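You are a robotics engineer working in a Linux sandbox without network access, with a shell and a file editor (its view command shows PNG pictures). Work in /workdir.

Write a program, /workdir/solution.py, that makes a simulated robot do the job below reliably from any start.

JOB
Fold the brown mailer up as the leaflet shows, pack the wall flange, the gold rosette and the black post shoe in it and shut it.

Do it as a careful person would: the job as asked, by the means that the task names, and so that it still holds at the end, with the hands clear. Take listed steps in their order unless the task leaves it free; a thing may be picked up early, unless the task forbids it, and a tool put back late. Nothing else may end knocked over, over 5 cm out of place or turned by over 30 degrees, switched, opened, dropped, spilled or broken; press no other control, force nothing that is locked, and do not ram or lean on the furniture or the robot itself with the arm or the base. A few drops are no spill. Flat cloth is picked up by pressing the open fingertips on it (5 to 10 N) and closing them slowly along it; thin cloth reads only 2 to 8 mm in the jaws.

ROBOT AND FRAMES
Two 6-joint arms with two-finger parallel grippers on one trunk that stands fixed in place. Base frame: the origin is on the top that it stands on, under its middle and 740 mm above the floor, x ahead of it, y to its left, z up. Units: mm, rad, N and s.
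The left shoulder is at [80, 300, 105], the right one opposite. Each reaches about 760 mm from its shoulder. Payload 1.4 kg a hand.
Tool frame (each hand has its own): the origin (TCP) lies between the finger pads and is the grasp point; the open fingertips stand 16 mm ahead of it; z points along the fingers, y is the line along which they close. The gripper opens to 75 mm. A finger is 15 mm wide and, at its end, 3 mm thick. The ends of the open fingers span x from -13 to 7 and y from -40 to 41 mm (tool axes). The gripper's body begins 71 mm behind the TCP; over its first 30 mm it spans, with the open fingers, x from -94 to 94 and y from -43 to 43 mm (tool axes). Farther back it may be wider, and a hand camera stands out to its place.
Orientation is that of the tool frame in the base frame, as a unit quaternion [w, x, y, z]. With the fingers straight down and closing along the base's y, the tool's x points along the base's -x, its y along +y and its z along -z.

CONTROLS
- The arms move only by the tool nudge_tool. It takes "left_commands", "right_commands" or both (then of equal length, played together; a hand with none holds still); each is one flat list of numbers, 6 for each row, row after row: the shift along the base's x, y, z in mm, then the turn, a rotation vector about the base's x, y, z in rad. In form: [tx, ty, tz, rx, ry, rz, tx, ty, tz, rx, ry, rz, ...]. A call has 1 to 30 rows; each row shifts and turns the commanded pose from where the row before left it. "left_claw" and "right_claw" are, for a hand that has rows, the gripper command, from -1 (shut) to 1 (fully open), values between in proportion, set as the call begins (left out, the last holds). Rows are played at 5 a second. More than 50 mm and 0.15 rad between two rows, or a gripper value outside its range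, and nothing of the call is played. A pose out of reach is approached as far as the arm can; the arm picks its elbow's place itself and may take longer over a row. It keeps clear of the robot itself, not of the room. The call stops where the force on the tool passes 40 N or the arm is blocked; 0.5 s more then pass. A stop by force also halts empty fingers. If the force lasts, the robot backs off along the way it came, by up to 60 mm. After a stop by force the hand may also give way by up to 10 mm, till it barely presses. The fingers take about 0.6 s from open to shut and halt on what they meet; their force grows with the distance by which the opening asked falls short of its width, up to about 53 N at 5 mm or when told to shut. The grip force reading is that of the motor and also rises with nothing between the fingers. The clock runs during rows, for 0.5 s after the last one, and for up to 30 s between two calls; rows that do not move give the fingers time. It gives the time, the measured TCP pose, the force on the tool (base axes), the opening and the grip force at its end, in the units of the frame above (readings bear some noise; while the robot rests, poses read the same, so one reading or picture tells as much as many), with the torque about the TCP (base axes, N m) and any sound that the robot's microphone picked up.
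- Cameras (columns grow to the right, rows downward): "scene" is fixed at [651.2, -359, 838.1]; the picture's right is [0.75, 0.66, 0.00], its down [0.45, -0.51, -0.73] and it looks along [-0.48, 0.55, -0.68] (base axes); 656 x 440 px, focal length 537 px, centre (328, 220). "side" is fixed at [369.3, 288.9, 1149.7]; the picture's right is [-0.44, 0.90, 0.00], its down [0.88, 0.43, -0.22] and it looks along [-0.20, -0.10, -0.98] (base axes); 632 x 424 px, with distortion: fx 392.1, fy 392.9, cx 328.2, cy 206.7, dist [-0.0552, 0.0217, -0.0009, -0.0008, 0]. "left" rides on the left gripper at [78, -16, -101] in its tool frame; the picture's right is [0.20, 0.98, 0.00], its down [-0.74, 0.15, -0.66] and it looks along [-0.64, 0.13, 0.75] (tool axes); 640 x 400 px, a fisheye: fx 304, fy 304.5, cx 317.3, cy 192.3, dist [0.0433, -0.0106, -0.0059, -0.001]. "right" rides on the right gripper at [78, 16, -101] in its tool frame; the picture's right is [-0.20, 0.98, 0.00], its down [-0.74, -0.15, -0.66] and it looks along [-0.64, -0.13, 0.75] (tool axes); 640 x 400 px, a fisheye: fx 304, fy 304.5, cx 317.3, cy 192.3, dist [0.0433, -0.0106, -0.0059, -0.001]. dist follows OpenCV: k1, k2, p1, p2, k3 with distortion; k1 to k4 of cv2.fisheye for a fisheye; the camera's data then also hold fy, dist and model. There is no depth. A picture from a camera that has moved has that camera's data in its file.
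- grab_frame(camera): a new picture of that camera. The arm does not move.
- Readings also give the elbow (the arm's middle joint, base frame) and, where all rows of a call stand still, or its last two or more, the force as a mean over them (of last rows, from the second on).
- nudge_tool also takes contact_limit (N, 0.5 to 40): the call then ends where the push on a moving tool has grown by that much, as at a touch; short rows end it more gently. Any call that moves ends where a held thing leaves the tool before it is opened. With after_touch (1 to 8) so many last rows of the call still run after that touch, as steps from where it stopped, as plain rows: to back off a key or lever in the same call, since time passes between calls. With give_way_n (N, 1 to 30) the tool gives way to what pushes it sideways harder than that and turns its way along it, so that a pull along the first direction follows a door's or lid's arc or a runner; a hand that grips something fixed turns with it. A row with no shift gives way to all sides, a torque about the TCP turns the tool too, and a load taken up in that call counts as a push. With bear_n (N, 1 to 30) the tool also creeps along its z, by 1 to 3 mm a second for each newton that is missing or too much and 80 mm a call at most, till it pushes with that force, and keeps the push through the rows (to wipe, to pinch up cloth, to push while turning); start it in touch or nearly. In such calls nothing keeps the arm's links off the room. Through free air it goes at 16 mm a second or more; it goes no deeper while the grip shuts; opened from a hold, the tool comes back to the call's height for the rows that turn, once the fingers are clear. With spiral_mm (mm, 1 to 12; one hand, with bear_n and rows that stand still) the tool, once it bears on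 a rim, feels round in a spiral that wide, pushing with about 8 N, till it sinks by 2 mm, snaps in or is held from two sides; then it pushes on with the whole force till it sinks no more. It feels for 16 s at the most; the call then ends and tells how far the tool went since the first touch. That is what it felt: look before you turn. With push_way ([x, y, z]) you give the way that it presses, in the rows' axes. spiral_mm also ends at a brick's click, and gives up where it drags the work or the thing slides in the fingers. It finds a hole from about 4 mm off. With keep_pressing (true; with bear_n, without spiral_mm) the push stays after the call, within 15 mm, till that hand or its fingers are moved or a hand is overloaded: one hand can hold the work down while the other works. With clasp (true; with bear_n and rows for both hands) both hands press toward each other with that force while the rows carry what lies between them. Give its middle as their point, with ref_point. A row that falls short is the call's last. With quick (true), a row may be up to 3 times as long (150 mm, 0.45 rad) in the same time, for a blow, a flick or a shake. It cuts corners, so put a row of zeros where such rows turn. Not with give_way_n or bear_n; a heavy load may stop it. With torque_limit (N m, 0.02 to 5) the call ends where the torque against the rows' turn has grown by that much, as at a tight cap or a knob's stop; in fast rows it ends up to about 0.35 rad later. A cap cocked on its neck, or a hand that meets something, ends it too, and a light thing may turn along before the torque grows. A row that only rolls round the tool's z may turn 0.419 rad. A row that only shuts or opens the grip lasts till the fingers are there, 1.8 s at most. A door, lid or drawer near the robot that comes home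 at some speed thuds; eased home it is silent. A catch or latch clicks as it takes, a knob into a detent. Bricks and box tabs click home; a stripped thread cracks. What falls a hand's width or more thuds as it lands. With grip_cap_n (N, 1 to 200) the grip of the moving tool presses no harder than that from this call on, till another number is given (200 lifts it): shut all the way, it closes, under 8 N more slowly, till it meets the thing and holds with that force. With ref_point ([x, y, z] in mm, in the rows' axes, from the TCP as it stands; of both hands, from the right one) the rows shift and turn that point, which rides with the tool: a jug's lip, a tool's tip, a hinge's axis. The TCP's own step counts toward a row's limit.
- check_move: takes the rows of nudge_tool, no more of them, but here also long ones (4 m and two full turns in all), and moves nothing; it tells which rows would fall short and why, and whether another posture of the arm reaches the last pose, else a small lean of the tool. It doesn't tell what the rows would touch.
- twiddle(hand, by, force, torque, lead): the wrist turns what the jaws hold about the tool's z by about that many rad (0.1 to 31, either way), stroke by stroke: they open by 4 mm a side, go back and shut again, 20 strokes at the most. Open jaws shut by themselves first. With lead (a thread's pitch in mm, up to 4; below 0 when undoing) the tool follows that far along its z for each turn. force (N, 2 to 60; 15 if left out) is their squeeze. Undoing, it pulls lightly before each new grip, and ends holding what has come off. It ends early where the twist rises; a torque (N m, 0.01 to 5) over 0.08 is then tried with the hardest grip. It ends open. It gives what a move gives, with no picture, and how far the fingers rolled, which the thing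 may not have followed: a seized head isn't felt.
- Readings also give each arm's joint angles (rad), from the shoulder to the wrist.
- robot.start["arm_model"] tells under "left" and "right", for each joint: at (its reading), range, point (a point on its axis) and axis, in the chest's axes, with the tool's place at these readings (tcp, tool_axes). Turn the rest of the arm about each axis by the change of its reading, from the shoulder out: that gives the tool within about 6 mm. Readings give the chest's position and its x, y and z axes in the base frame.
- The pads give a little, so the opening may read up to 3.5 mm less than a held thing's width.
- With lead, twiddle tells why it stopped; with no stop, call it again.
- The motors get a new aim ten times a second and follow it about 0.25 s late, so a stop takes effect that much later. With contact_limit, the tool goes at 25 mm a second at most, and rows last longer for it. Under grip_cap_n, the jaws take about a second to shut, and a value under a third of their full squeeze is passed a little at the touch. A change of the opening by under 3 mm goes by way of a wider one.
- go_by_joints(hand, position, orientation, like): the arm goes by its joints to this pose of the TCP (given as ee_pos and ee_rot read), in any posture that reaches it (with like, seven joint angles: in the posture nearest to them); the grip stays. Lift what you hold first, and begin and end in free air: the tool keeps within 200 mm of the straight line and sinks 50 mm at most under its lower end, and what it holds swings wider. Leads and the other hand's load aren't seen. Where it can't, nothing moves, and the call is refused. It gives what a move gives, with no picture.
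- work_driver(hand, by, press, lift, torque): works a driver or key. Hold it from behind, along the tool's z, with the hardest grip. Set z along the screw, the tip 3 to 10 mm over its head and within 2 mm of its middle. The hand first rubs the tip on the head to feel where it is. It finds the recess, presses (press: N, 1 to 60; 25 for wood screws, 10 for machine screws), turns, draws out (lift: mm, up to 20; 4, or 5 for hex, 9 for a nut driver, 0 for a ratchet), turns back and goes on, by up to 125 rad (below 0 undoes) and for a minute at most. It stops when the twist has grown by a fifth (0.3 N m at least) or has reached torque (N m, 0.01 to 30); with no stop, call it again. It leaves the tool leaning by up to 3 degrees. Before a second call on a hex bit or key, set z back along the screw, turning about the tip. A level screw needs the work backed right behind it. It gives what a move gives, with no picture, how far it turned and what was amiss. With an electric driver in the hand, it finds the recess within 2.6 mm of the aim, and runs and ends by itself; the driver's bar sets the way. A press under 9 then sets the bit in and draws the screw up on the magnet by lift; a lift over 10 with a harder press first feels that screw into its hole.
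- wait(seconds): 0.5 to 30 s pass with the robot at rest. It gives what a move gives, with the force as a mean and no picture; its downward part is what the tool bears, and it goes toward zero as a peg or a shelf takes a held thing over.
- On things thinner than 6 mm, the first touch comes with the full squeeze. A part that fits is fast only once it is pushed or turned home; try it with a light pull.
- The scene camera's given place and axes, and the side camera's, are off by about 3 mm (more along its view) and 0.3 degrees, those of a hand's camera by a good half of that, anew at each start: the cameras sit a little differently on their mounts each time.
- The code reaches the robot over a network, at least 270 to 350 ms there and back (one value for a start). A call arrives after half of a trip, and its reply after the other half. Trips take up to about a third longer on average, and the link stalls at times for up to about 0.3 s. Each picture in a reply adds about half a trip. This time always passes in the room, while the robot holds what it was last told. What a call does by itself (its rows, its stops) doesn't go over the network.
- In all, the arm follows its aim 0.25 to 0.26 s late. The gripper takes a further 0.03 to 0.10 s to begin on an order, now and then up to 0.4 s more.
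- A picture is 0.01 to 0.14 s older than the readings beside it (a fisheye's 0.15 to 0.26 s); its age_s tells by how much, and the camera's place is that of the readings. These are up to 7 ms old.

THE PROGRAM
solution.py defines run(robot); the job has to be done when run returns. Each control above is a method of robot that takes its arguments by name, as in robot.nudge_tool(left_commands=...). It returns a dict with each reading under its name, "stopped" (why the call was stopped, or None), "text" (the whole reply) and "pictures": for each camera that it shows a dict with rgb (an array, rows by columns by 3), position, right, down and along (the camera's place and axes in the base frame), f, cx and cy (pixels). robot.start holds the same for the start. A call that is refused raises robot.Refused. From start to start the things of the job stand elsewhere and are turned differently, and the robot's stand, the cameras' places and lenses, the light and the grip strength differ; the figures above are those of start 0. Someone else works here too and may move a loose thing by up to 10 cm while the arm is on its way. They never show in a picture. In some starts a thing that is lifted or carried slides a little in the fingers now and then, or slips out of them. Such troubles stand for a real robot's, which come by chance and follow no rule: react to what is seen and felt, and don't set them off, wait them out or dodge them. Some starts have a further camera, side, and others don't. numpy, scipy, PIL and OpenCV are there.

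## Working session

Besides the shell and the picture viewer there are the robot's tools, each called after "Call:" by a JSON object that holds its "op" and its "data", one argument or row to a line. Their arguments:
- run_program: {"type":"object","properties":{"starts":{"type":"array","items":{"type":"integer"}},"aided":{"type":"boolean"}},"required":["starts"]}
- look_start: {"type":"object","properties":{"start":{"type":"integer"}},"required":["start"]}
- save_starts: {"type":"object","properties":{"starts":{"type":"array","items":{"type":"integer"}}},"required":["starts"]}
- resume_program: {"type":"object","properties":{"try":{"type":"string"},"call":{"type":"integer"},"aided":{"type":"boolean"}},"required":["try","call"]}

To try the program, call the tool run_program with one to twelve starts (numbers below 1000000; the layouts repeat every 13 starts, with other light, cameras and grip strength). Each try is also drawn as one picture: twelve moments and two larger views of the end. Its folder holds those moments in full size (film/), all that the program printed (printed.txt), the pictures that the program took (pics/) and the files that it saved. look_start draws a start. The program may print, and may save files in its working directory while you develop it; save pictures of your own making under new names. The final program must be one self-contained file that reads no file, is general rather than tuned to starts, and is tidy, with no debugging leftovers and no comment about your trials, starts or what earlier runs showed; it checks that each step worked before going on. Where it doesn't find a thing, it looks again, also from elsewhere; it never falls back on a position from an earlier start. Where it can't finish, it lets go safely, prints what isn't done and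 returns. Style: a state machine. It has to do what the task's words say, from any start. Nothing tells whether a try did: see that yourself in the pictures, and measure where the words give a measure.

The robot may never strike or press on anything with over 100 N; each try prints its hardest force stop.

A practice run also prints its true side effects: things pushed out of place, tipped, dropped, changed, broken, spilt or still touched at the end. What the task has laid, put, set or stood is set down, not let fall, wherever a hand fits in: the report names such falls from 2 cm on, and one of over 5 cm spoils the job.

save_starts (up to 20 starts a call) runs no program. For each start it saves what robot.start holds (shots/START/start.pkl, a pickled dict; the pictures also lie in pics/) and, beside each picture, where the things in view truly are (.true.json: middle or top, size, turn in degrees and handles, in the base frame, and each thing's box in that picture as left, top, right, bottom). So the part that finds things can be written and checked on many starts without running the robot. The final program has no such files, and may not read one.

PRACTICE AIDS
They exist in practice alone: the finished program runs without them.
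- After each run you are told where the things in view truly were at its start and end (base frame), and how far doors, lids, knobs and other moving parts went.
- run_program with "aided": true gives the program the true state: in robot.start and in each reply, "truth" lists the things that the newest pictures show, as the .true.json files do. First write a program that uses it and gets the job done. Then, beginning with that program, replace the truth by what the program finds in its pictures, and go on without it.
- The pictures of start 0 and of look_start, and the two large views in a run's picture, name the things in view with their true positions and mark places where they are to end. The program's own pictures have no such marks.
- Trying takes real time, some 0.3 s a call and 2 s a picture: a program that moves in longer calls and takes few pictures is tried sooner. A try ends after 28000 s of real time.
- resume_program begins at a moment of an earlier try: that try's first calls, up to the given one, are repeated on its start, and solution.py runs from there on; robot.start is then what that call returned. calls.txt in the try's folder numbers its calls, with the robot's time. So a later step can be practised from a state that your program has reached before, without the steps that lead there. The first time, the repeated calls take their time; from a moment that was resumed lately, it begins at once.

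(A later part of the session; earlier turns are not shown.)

View /workdir/v/a.png

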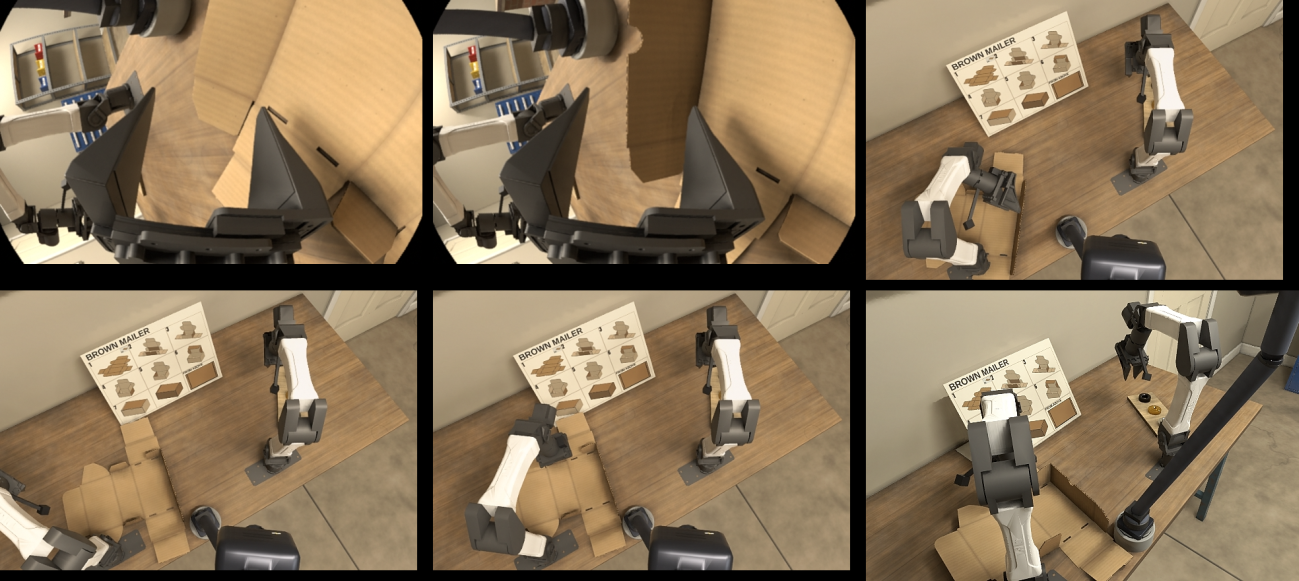

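```bash
cd /workdir; ls; wc -l src/*.py dev/*.py; cat src/m0_head.py src/m1_arm.py
```

```text
dev
last.sh
lay.py
mont.py
pics
runs
shots
solution.py
src
start0
v
   116 src/m0_head.py
   164 src/m1_arm.py
   102 src/m2_mailer.py
   197 src/m4_plan.py
   114 src/m5_body.py
   320 src/m6_ops.py
    39 dev/cam.py
    35 dev/e24.py
    16 dev/g1.py
    29 dev/g2.py
    37 dev/g3.py
    27 dev/g4.py
    12 dev/guard.py
   104 dev/h.py
    18 dev/k0.py
    58 dev/kin.py
    98 dev/lib0.py
    54 dev/lib1.py
   110 dev/lib2.py
     4 dev/load.py
    13 dev/shape.py
    29 dev/t1.py
    12 dev/t10.py
    16 dev/t11.py
    13 dev/t12.py
    11 dev/t13.py
    55 dev/t2.py
    14 dev/t3.py
    14 dev/t4.py
    29 dev/t5.py
    27 dev/t6.py
    24 dev/t7.py
    29 dev/t8.py
    17 dev/t9.py
  1957 total
"""Fold a roll-end mailer, pack three fittings in it and shut it.

Lengths are in mm, angles in degrees (joint angles in rad). A pose is a 4 x 4 matrix. A hand's pose
is that of the point midway between its fingertips, with the tool's axes.
"""
import itertools
from dataclasses import dataclass, field

import cv2
import numpy as np
from scipy.ndimage import map_coordinates
from scipy.optimize import least_squares
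from scipy.spatial.transform import Rotation

LEFT, RIGHT = "left", "right"
HANDS = (LEFT, RIGHT)
SIGN = {LEFT: 1.0, RIGHT: -1.0}
OTHER = {LEFT: RIGHT, RIGHT: LEFT}
EX, EY, EZ = np.eye(3)


class Setback(Exception):
    """A step did not go as planned; it may be tried again after a new look."""


class GiveUp(Exception):
    """The job cannot be finished."""


# ------------------------------------------------------------------------------------ geometry

def sin(angle):
    return np.sin(np.radians(angle))


def cos(angle):
    return np.cos(np.radians(angle))


def wrap(angle):
    return (angle + 180) % 360 - 180


def vec(*values):
    return np.array(values, float)


def norm(v):
    return np.linalg.norm(v, axis=-1)


def rotation(axis, radians):
    """Rotation matrices about one unit axis, for any array of angles."""
    k = np.cross(np.eye(3), axis)
    a = np.asarray(radians, float)[..., None, None]
    return np.eye(3) + np.sin(a) * k + (1 - np.cos(a)) * (k @ k)


def rotvec(matrix):
    return Rotation.from_matrix(matrix).as_rotvec()


def frame(axes, origin):
    axes, origin = np.asarray(axes, float), np.asarray(origin, float)
    out = np.zeros(np.broadcast_shapes(axes.shape[:-2], origin.shape[:-1]) + (4, 4))
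    out[..., :3, :3], out[..., :3, 3], out[..., 3, 3] = axes, origin, 1
    return out


def shift(offset):
    return frame(np.eye(3), offset)


def turn(axis, angle, about=(0, 0, 0)):
    """A turn about the line along axis through the point about."""
    r = rotation(axis, np.radians(angle))
    return frame(r, about - r @ np.asarray(about, float))


def inverse(pose):
    r = np.swapaxes(pose[..., :3, :3], -1, -2)
    return frame(r, -(r @ pose[..., :3, 3:])[..., 0])


def carry(pose, points):
    """Points (n x 3) given in a pose's axes, in the axes that the pose is given in."""
    return points @ np.swapaxes(pose[..., :3, :3], -1, -2) + pose[..., None, :3, 3]


def on_table(place):
    """The pose of a place (x, y, yaw) on the table."""
    place = np.asarray(place, float)
    return frame(rotation(EZ, np.radians(place[..., 2])), place * (1, 1, 0))


def blend(a, b, steps):
    """Poses on the straight way from a (left out) to b."""
    t = np.arange(1, steps + 1)[:, None] / steps
    spin = Rotation.from_rotvec(t * rotvec(b[:3, :3] @ a[:3, :3].T)).as_matrix()
    return list(frame(spin @ a[:3, :3], a[:3, 3] + t * (b[:3, 3] - a[:3, 3])))


def hand_at(point, up, camera, tilt=0):
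    """The hand with its fingertips at point and its wrist along up, then tilted towards its camera."""
    return frame(np.stack([camera, np.cross(camera, up), -up], 1), point) @ turn(EY, -tilt)


def cylinder_gap(points, centre, radius, top):
    out = np.hypot(points[..., 0] - centre[0], points[..., 1] - centre[1]) - radius
    over = points[..., 2] - top
    return np.hypot(np.maximum(out, 0), np.maximum(over, 0)) + np.minimum(np.maximum(out, over), 0)


def block_gap(points, pose, half):
    d = np.abs((points - pose[:3, 3]) @ pose[:3, :3]) - half
    return norm(np.maximum(d, 0)) + np.minimum(d.max(-1), 0)


# ---------------------------------------------------------------------------------------- arms

JOINT_LOW = vec(-2.58309, -1.53589, 0.03491, -1.53589, 0.03491, -2.05949)
JOINT_HIGH = vec(3.01942, 2.05949, 3.05433, 1.53589, 3.10669, 2.05949)
STIFFNESS = vec(80, 80, 80, 10, 10, 10) * 1000          # N mm / rad
SAG = np.radians([0, 0.065, 0.065, 0.45, 0.45, 0])      # give beyond the encoders, per N m of weight
UPPER_ARM, FOREARM, WRIST = 264.0, vec(245, 0, 60), 74.0
TCP_TO_TIPS = shift((-3, 0, 16))
WRIST_TO_TIPS = vec(41, 0, 182.3)
TOOL_AXES = np.array([[0, 0, 1.0], [0, 1, 0], [-1, 0, 0]])

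# Spheres (x, distance from the pad, height over the tips, radius) that fill a finger and the rest of the hand.
FINGER = np.array([(3, 4, 14, 4), (-6, 4, 14, 4), (4, 6, 26, 6.5), (-8, 6, 26, 6.5), (-20, 5, 26, 5),
                   (2, 9, 38, 9), (-15, 9, 38, 9), (-34, 7, 38, 7), (-1, 12, 52, 12), (-24, 12, 52, 12),
                   (-45, 11, 52, 11), (-62, 9, 54, 9), (-4, 15, 66, 15), (-30, 15, 66, 15), (-55, 14, 66, 14),
                   (-82, 12, 68, 12)], float)
PALM = np.array([(x, y, 86, 13) for x in (0, -27, -54, -81) for y in (-32, -11, 11, 32)]
                + [(-41, 0, d, 30) for d in (115, 145)]
                + [(-78, 0, 106, 14), (15, -4, 131, 9), (35, -7, 131, 9), (55, -11, 130, 9), (91, -16, 122, 22)], float)
# The corners of the larger shape that the controller keeps clear of the robot itself.
GUARDED = np.array([(13, 42, -6), (3, -48, -8), (-117, 42, -106), (0, 75, -86), (-69, 72, -77), (-128, -30, -94),
                    (10, -68, -83), (-71, -83, -93), (103, -19, -146), (78, -26, -91), (-82, -16, -136),
                    (35, -16, -164), (-41, 0, -46)], float)


@dataclass
class Links:
    """Points on the joints' axes, from the shoulder out, the axes themselves and the hand's pose."""
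    points: list
    axes: list
    pose: np.ndarray


def forward(hand, q):
    s = SIGN[hand]
    q = np.asarray(q, float)
    base = vec(60, 300 * s, 105) + 0 * q[..., :3]
    r1 = rotation(EZ, -s * q[..., 0])
    r2 = r1 @ rotation(EY, q[..., 1])
    r3 = r2 @ rotation(EY, q[..., 2] - np.pi / 2)
    r4 = r3 @ rotation(EY, q[..., 3])
    r5 = r4 @ rotation(EZ, s * (q[..., 4] - np.pi / 2))
    tool = r5 @ rotation(EX, -s * q[..., 5]) @ TOOL_AXES
    shoulder = base + 20 * r1[..., 0]
    elbow = shoulder + UPPER_ARM * r2[..., 2]
    knuckle = elbow + r3 @ FOREARM
    wrist = knuckle + WRIST * r4[..., 0]
    across = r1[..., 1]
    return Links([base, shoulder, elbow, knuckle, wrist, wrist],
                 [-s * r1[..., 2], across, across, across, s * r4[..., 2], -s * r5[..., 0]],
                 frame(tool, wrist + tool @ WRIST_TO_TIPS))


def backward(hand, pose):
    """Joint angles for a pose, and by how many degrees the arm falls short of being stretched or folded."""
    s = SIGN[hand]
    tool = pose[..., :3, :3]
    d = pose[..., :3, 3] - tool @ WRIST_TO_TIPS - vec(60, 300 * s, 105)
    heading = np.arctan2(d[..., 1], d[..., 0])
    local = rotation(EZ, -heading) @ tool
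    swing = np.arcsin(np.clip(local[..., 1, 2], -1, 1))
    pitch = (np.arctan2(-local[..., 2, 2], local[..., 0, 2]) + np.pi / 2) % (2 * np.pi) - np.pi / 2
    out = np.hypot(d[..., 0], d[..., 1]) - 20 - WRIST * np.cos(pitch)
    rise = d[..., 2] + WRIST * np.sin(pitch)
    fore = norm(FOREARM)
    c = (out ** 2 + rise ** 2 - UPPER_ARM ** 2 - fore ** 2) / (2 * UPPER_ARM * fore)
    bend = np.arccos(np.clip(c, -1, 1))
    q2 = np.arctan2(out, rise) - np.arctan2(fore * np.sin(bend), UPPER_ARM + fore * np.cos(bend))
    q3 = bend + np.arctan2(FOREARM[2], FOREARM[0])
    roll = rotation(EZ, -swing) @ rotation(EY, -pitch) @ local @ TOOL_AXES.T
    q = np.stack([-s * heading, q2, q3, pitch - q2 - q3 + np.pi / 2, np.pi / 2 + s * swing,
                  -s * np.arctan2(roll[..., 2, 1], roll[..., 1, 1])], -1)
    return q, 100 * (0.93 - np.abs(c))


def joint_margin(q):
    return np.degrees(np.minimum(q - JOINT_LOW, JOINT_HIGH - q).min(-1))


def joint_torques(links, force, point):
    return np.stack([(np.cross(point - p, force) * a).sum(-1) for p, a in zip(links.points, links.axes)], -1)


def sag(hand, q):
    links = forward(hand, q)
    _, shoulder, elbow, knuckle, wrist, _ = links.points
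    centre = links.pose[..., :3, 3] - 106 * links.pose[..., :3, 2]
    masses = ((1.2, (shoulder + elbow) / 2), (1.0, (elbow + knuckle) / 2), (0.45, (knuckle + wrist) / 2),
              (0.4, wrist), (0.7, centre))
    return SAG * sum(joint_torques(links, -9.81e-3 * mass * EZ, point) * (np.arange(6) <= i + 1)
                     for i, (mass, point) in enumerate(masses))


def hand_spheres(hand, opening):
    """Centres, in the hand's axes, and radii."""
    fingers = [FINGER[:, :3] * (1, s, -1) + (0, s * opening / 2, 0) for s in (1, -1)]
    return (np.vstack(fingers + [PALM[:, :3] * (1, SIGN[hand], -1)]),
            np.concatenate([FINGER[:, 3], FINGER[:, 3], PALM[:, 3]]))


def along(a, b, fractions):
    return a[..., None, :] + (b - a)[..., None, :] * np.asarray(fractions, float)[:, None]


def arm_spheres(hand, links, opening):
    _, shoulder, elbow, knuckle, wrist, _ = links.points
    centres, radii = hand_spheres(hand, opening)
    parts = [carry(links.pose, centres), along(wrist, knuckle, (0, 0.5, 1)),
             along(knuckle, elbow, np.arange(1, 7) / 6), along(elbow, shoulder, np.arange(1, 7) / 6)]
    return np.concatenate(parts, -2), np.concatenate([radii, [38] * 3, [33] * 6, [42] * 6])


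def guarded_points(hand, links):
    _, _, elbow, knuckle, wrist, _ = links.points
    return np.concatenate([carry(links.pose, GUARDED * (1, SIGN[hand], 1)), wrist[..., None, :],
                           along(knuckle, elbow, np.arange(6) / 5)], -2)


def body_gap(hand, links):
    """How far the arm is from where the controller stops it short of the robot's own body."""
    points = guarded_points(hand, links)
    own = points[..., :len(GUARDED) + 1, :]
    shoulder, upper = links.points[1][..., None, :], (links.points[2] - links.points[1])[..., None, :]
    t = np.clip(((own - shoulder) * upper).sum(-1, keepdims=True) / UPPER_ARM ** 2, 0, 1)
    return np.minimum.reduce([cylinder_gap(points, (0, 0), 24, 1e4).min(-1),
                              cylinder_gap(points, (0, 0), 50, 85).min(-1),
                              cylinder_gap(own, (30, 300 * SIGN[hand]), 86, 137).min(-1),
                              norm(own - shoulder - t * upper).min(-1) - 47])


def arms_gap(a, b):
    """The same between the guarded points of two arms."""
    square = (a * a).sum(-1)[..., :, None] + (b * b).sum(-1)[..., None, :] - 2 * a @ np.swapaxes(b, -1, -2)
    return np.sqrt(np.maximum(square.min((-1, -2)), 0)) - 32


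class Arm:
    """One arm, with the offsets between what its motors read and where it truly is."""

    def __init__(self, hand):
        self.hand = hand
        self.offsets = np.zeros(9)      # six joints, then the mount
        self.aim = None                 # the joint angles last commanded
        self.q = None                   # the joint angles last read
        self.opening = 75.0
        self.force = np.zeros(3)

    def links(self, q=None, offsets=None):
        q = self.q if q is None else q
        offsets = self.offsets if offsets is None else offsets
        links = forward(self.hand, q + offsets[:6] + sag(self.hand, q))
        return Links([p + offsets[6:] for p in links.points], links.axes, shift(offsets[6:]) @ links.pose)

    @property
    def pose(self):
        return self.links().pose

    def solve(self, pose):
        """Motor angles that truly bring the hand to pose, and their margin in degrees."""
        q, slack = backward(self.hand, shift(-self.offsets[6:]) @ pose)
        q = q - self.offsets[:6] - sag(self.hand, q)
        return q, np.minimum(slack, joint_margin(q))
```

```bash
cd /workdir; cat src/m2_mailer.py src/m4_plan.py
```

```text
# -------------------------------------------------------------------------------------- mailer
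# The mailer's own axes: the origin is under the middle of its base, y points to the lid, z up.

CARD = 3.0


@dataclass
class Panel:
    """A convex piece of the blank, hinged to its parent; out points from the hinge across the piece."""
    parent: str
    hinge: np.ndarray
    out: np.ndarray
    outline: np.ndarray

    def __post_init__(self):
        self.hinge, self.out = vec(*self.hinge, CARD / 2), vec(*self.out, 0)
        self.axis = np.cross(self.out, EZ)
        ring = np.array(self.outline, float)
        edges = np.roll(ring, -1, 0) - ring
        if (ring[:, 0] * edges[:, 1] - ring[:, 1] * edges[:, 0]).sum() < 0:
            ring = ring[::-1]
            edges = np.roll(ring, -1, 0) - ring
        self.outline = ring
        self.normals = edges[:, ::-1] * (1, -1) / norm(edges)[:, None]
        self.reach = (self.normals * ring).sum(1)

    def beyond(self, points):
        """How far points of the flat blank lie outside the outline."""
        return (points[..., :2] @ self.normals.T - self.reach).max(-1)


def cut_blank():
    def strip(half, near, far):
        return [(-half, near), (half, near), (half, far), (-half, far)]

    tuck = [(82.5, 237.3), (82.5, 281), (79.8, 291), (72.5, 298.3), (62.5, 301)]
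    panels = {"base": Panel("", (0, 0), (0, 1), strip(98.2, -56.5, 56.5)),
              "front": Panel("base", (0, -56.5), (0, -1), strip(95, -56.5, -127)),
              "back": Panel("base", (0, 56.5), (0, 1), strip(95, 56.5, 127.5)),
              "lid": Panel("back", (0, 127.5), (0, 1), strip(87, 127.5, 237.3)),
              "tuck": Panel("lid", (0, 237.3), (0, 1), tuck + [(-x, y) for x, y in tuck[::-1]])}
    ear = np.array([(95, 59.5), (143, 59.5), (147, 63), (147, 108.5), (123, 123.5), (95, 125.5)])
    wing = np.array([(87, 130.5), (97, 132), (108, 136.5), (120, 144), (127, 150), (140, 165), (149, 177.5),
                     (149, 208), (87, 229.5)])
    for s in (1, -1):
        def side(parent, near, far, half_near, half_far):
            return Panel(parent, (s * near, 0), (s, 0), [(s * near, -half_near), (s * far, -half_far),
                                                         (s * far, half_far), (s * near, half_near)])

        panels["front ear", s] = Panel("front", (s * 95, -86), (s, 0), ear * (s, -1))
        panels["back ear", s] = Panel("back", (s * 95, 86), (s, 0), ear * (s, 1))
        panels["wing", s] = Panel("lid", (s * 87, 193), (s, 0), wing * (s, 1))
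        panels["outer", s] = side("base", 98.2, 169.2, 57.5, 57.5)
        panels["top", s] = side(("outer", s), 169.2, 176, 53, 53)
        panels["inner", s] = side(("top", s), 176, 245, 53, 48)
    return panels


PANELS = cut_blank()
HINGES = [name for name in PANELS if name != "base"]


def unfold(angles):
    """For each panel, the pose that takes it from the flat blank to where these hinge angles put it."""
    poses = {"base": np.eye(4)}
    for name in HINGES:
        panel = PANELS[name]
        poses[name] = poses[panel.parent] @ turn(panel.axis, angles[name], panel.hinge)
    return poses


def card_gap(angles, centres, radii, skip=()):
    """The least gap between spheres, given in the mailer's axes, and its panels."""
    gap = np.full(centres.shape[:-2], 1e3)
    for name, pose in unfold(angles).items():
        if name not in skip:
            local = (centres - pose[:3, 3]) @ pose[:3, :3]
            apart = np.hypot(np.maximum(PANELS[name].beyond(local), 0), local[..., 2] - CARD / 2)
            gap = np.minimum(gap, (apart - radii).min(-1) - CARD / 2)
    return gap


def card_points(angles):
    """Points along all edges of the mailer, in its own axes."""
    points = []
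    for name, pose in unfold(angles).items():
        ring = PANELS[name].outline
        for a, b in zip(ring, np.roll(ring, -1, 0)):
            n = int(norm(b - a) // 45) + 1
            points.append(carry(pose, along(vec(*a, CARD / 2), vec(*b, CARD / 2), np.arange(n) / n)))
    return np.vstack(points)


def set_after(held):
    """The angle to which a crease springs back after being held at an angle."""
    return 0.63 * (held - 8)


def held_for(rest):
    return rest / 0.63 + 8


# ------------------------------------------------------------------------------------ planning

AMPLE = 25.0        # a margin (mm) beyond which more is no better
BENCH_X = (-190.0, 436.0)       # things stand on the table beyond this; it is free in between
BASE_X = (40.0, 292.0)          # the mailer's base is kept within this, well on the table


@dataclass
class World:
    """What is known of the things of the job."""
    place: np.ndarray = None                    # the mailer's x, y and yaw
    angles: dict = field(default_factory=lambda: dict.fromkeys(HINGES, 0.0))
    board: np.ndarray = None                    # the board's pose, if it has been seen

    @property
    def pose(self):
        return on_table(self.place)

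    def having(self, changes):
        return {**self.angles, **changes}

    def room_gap(self, points):
        """The gap between points and the things round the free middle of the table."""
        x, z = points[..., 0], points[..., 2]
        gap = 0.85 * (np.minimum(BENCH_X[1] - x, x - BENCH_X[0]) + 0.55 * z)
        if self.board is not None:
            gap = np.minimum(gap, block_gap(points, self.board, vec(55, 130, 33)))
        return gap

    def standing_room(self, places, angles):
        """How freely the mailer, folded like this, stands at each of these places."""
        points = carry(on_table(places), card_points(angles))
        raised = points[..., points.reshape(-1, *points.shape[-2:])[0, :, 2] > 12, :]
        gaps = [self.room_gap(points).min(-1) + 5]
        if raised.shape[-2]:
            gaps += [cylinder_gap(raised, centre, radius, top).min(-1) for centre, radius, top in
                     (((0, 0), 20, 1e4), ((0, 0), 48, 85), ((60, 300), 60, 250), ((60, -300), 60, 250))]
        base = carry(on_table(places), np.c_[PANELS["base"].outline, np.zeros(4)])[..., 0]
        return np.minimum.reduce(gaps + [np.minimum(BASE_X[1] - base, base - BASE_X[0]).min(-1) + AMPLE])


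@dataclass
class Stroke:
    """One hand's way of doing its share of a step: the key poses, in the mailer's axes."""
    hand: str
    poses: np.ndarray
    merit: float            # the margin to the card and the table, less what speaks against this way
    how: dict


def stroke(hand, keys, touched=(), penalty=0.0, **how):
    """keys: the hand's pose, its opening and the hinge angles at some moments of the stroke."""
    gap = AMPLE
    for pose, opening, angles in keys:
        centres, radii = hand_spheres(hand, opening)
        centres, n = carry(pose, centres), 2 * len(FINGER)
        gap = min(gap, 12 + 2 * card_gap(angles, centres[:n], radii[:n], touched),
                  8 + card_gap(angles, centres[n:], radii[n:]), 12 + 2 * (centres[:, 2] - radii).min())
    return Stroke(hand, np.array([key[0] for key in keys]), gap - penalty, how)


class Planner:
    def __init__(self, arms, world):
        self.arms, self.world = arms, world

    def margins(self, way, places):
        """The arm's least margin over a stroke at each place, and its guarded points where that is above zero."""
        margin = np.full(len(places), -99.0)
        poses = on_table(places)[:, None] @ way.poses
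        q, slack = backward(way.hand, poses)
        near = np.flatnonzero(np.minimum(slack, joint_margin(q)).min(-1) > -4)
        q, slack = self.arms[way.hand].solve(poses[near])
        links = forward(way.hand, q)
        if "press" in way.how:
            q = q + joint_torques(links, -np.outer(way.how["press"], EZ), links.pose[..., :3, 3]) / STIFFNESS
            links, slack = forward(way.hand, q), np.minimum(slack, joint_margin(q))
        points = guarded_points(way.hand, links)
        margin[near] = np.minimum.reduce([3 * slack, body_gap(way.hand, links),
                                          self.world.room_gap(points).min(-1) + 10]).min(-1)
        return margin, dict(zip(near, points.astype(np.float32)))

    def rate(self, roles, places):
        """For each place of the mailer, the best score and the strokes that reach it: a worker's, then a holder's."""
        scores, points, ways = [], [], []
        for role in roles:
            ways.append([way for way in role if way.merit > 0])
            rated = [self.margins(way, places) for way in ways[-1]]
            points.append([p for _, p in rated])
            scores.append(np.array([np.minimum(np.minimum(m, AMPLE), way.merit) + 0.1 * way.merit + 0.02 * np.minimum(m, 60)
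                                    for way, (m, _) in zip(ways[-1], rated)]).reshape(-1, len(places)))
        best, chosen = np.zeros(len(places)), [None] * len(places)
        if not all(ways):
            return best, chosen
        for i in np.flatnonzero(np.min([score.max(0) for score in scores], 0) > 0):
            ranks = [[k for k in np.argsort(-score[:, i]) if score[k, i] > 0] for score in scores]
            for k in ranks[0][:12]:
                own = scores[0][k, i]
                if own <= best[i]:
                    break
                if len(roles) == 1:
                    best[i], chosen[i] = own, [ways[0][k]]
                    continue
                helpers = [m for m in ranks[1] if ways[1][m].hand != ways[0][k].hand][:30]
                if helpers:
                    apart = arms_gap(points[0][k][i], np.array([points[1][m][i][-1:] for m in helpers])).min(-1)
                    team = np.minimum(np.minimum(own, scores[1][helpers, i]), apart) + 0.01 * np.minimum(apart, 80)
                    if team.max() > best[i]:
                        best[i], chosen[i] = team.max(), [ways[0][k], ways[1][helpers[team.argmax()]]]
        return best, chosen

    def free_margin(self, hand, q, card=True):
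        """The margin of the arm at these joint angles to everything that it should not touch."""
        arm, other = self.arms[hand], self.arms[OTHER[hand]]
        read = forward(hand, q)
        centres, radii = arm_spheres(hand, arm.links(q), arm.opening)
        gaps = [3 * joint_margin(q) + 5, body_gap(hand, read) + 5,
                arms_gap(guarded_points(hand, read), guarded_points(other.hand, forward(other.hand, other.q))) + 5,
                (self.world.room_gap(centres) - radii).min(-1), (centres[..., 2] - radii).min(-1) - 15]
        if card and self.world.place is not None:
            local = (centres - self.world.pose[:3, 3]) @ self.world.pose[:3, :3]
            gaps.append(card_gap(self.world.angles, local, radii) - 8)
        return np.minimum.reduce(gaps)

    def route(self, hand, goal):
        """Joint angles to pass through on a free way to goal."""
        start = self.arms[hand].q
        ends = np.minimum(self.free_margin(hand, np.array([start, goal])) - 2, AMPLE)

        def rating(stops):
            legs = np.concatenate([along(a, b, np.arange(1, 15) / 14) for a, b in zip(stops, stops[1:])], -2)
            travelled = np.cumsum(norm(np.diff(legs, axis=-2, prepend=start + 0 * legs[..., :1, :]) * vec(3, 3, 3, 2, 2, 1)), -1)
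            wanted = np.minimum(np.minimum(ends[0] + 30 * travelled, ends[1] + 30 * (travelled[..., -1:] - travelled)), 18)
            return np.minimum((self.free_margin(hand, legs) - wanted).min(-1), 0) - travelled[..., -1]

        rng = np.random.default_rng(0)
        best, stops = rating([start, goal]), []
        direct = norm((goal - start) * vec(3, 3, 3, 2, 2, 1))
        for spread in (0.15, 0.3, 0.5, 0.2, 0.1):
            if best > -1.3 * direct - 1.5:
                break
            centre = stops or [start + (goal - start) / 3, goal - (goal - start) / 3]
            vias = [c + rng.normal(0, spread, (120, 6)) for c in centre]
            ratings = rating([start + 0 * vias[0], *vias, goal + 0 * vias[0]])
            if ratings.max() > best:
                best, stops = ratings.max(), [via[ratings.argmax()] for via in vias]
        return stops + [goal]


class Floor:
    """The places to which the mailer can be slid by the given holds, and the effort of getting there."""
    REGRIP = 14.0

    def __init__(self, planner, holds):
        world = planner.world
        spans = ((100, 270, 18), (-330, 330, 33), (0, 0, 0))
        axes = [now + step * np.arange(min(np.ceil((low - now) / step), 0), max((high - now) // step, 0) + 1)
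                for now, (low, high, step) in zip(world.place[:2], spans)] + [world.place[2] + 12.0 * np.arange(30)]
        self.grid = np.stack(np.meshgrid(*axes, indexing="ij"), -1)
        self.start = tuple(int(np.abs(axis - now).argmin()) for axis, now in zip(axes, world.place))
        self.holds = [hold for hold in holds if hold.merit > 0]
        places = self.grid.reshape(-1, 3)
        self.room = world.standing_room(places, world.angles).reshape(self.grid.shape[:3])
        free = np.flatnonzero(self.room > min(4, self.room[self.start] - 1))
        margin = np.full((len(self.holds), len(places)), -99.0)
        for row, hold in zip(margin, self.holds):
            row[free] = np.minimum(planner.margins(hold, places[free])[0], hold.merit + 8)
        margin = margin.reshape(-1, *self.room.shape)
        self.toll = np.where(margin > 3, 0.4 * np.maximum(20 - margin, 0) + 0.3 * np.maximum(15 - self.room, 0), 1e6)
        self.moves = [(m, norm(vec(*m) * (0.5, 0.9, 1))) for m in itertools.product((-1, 0, 1), repeat=3) if any(m)]
        self.cost = np.full(margin.shape, 1e6)
        self.effort = np.full(self.room.shape, 1e6)
        self.effort[self.start] = 0
        for _ in range(120):
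            cost = np.minimum(self.cost, self.effort + self.REGRIP + 3 * self.toll)
            padded = np.pad(np.pad(cost, ((0, 0), (1, 1), (1, 1), (0, 0)), constant_values=1e6), ((0, 0),) * 3 + ((1, 1),), "wrap")
            for (i, j, k), length in self.moves:
                beside = padded[:, 1 + i:, 1 + j:, 1 + k:][:, :cost.shape[1], :cost.shape[2], :cost.shape[3]]
                cost = np.minimum(cost, beside + length + self.toll)
            if not self.holds or (cost >= self.cost).all():
                break
            self.cost, self.effort = cost, np.minimum(self.effort, cost.min(0))

    def legs(self, goal):
        """The holds, each with its list of places, that take the mailer to the grid's cell goal."""
        legs, cell = [], goal
        while cell != self.start:
            h = self.cost[(slice(None), *cell)].argmin()
            cost, path = self.cost[h], [cell]
            while cost[cell] < self.effort[cell] + self.REGRIP + 3 * self.toll[h][cell] - 1e-6:
                cells = [((cell[0] + i, cell[1] + j, (cell[2] + k) % cost.shape[2]), length) for (i, j, k), length in self.moves
                         if 0 <= cell[0] + i < cost.shape[0] and 0 <= cell[1] + j < cost.shape[1]]
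                cell = min(cells, key=lambda c: cost[c[0]] + c[1])[0]
                path.insert(0, cell)
            legs.insert(0, (self.holds[h], np.array([self.grid[c] for c in path])))
        return legs
```

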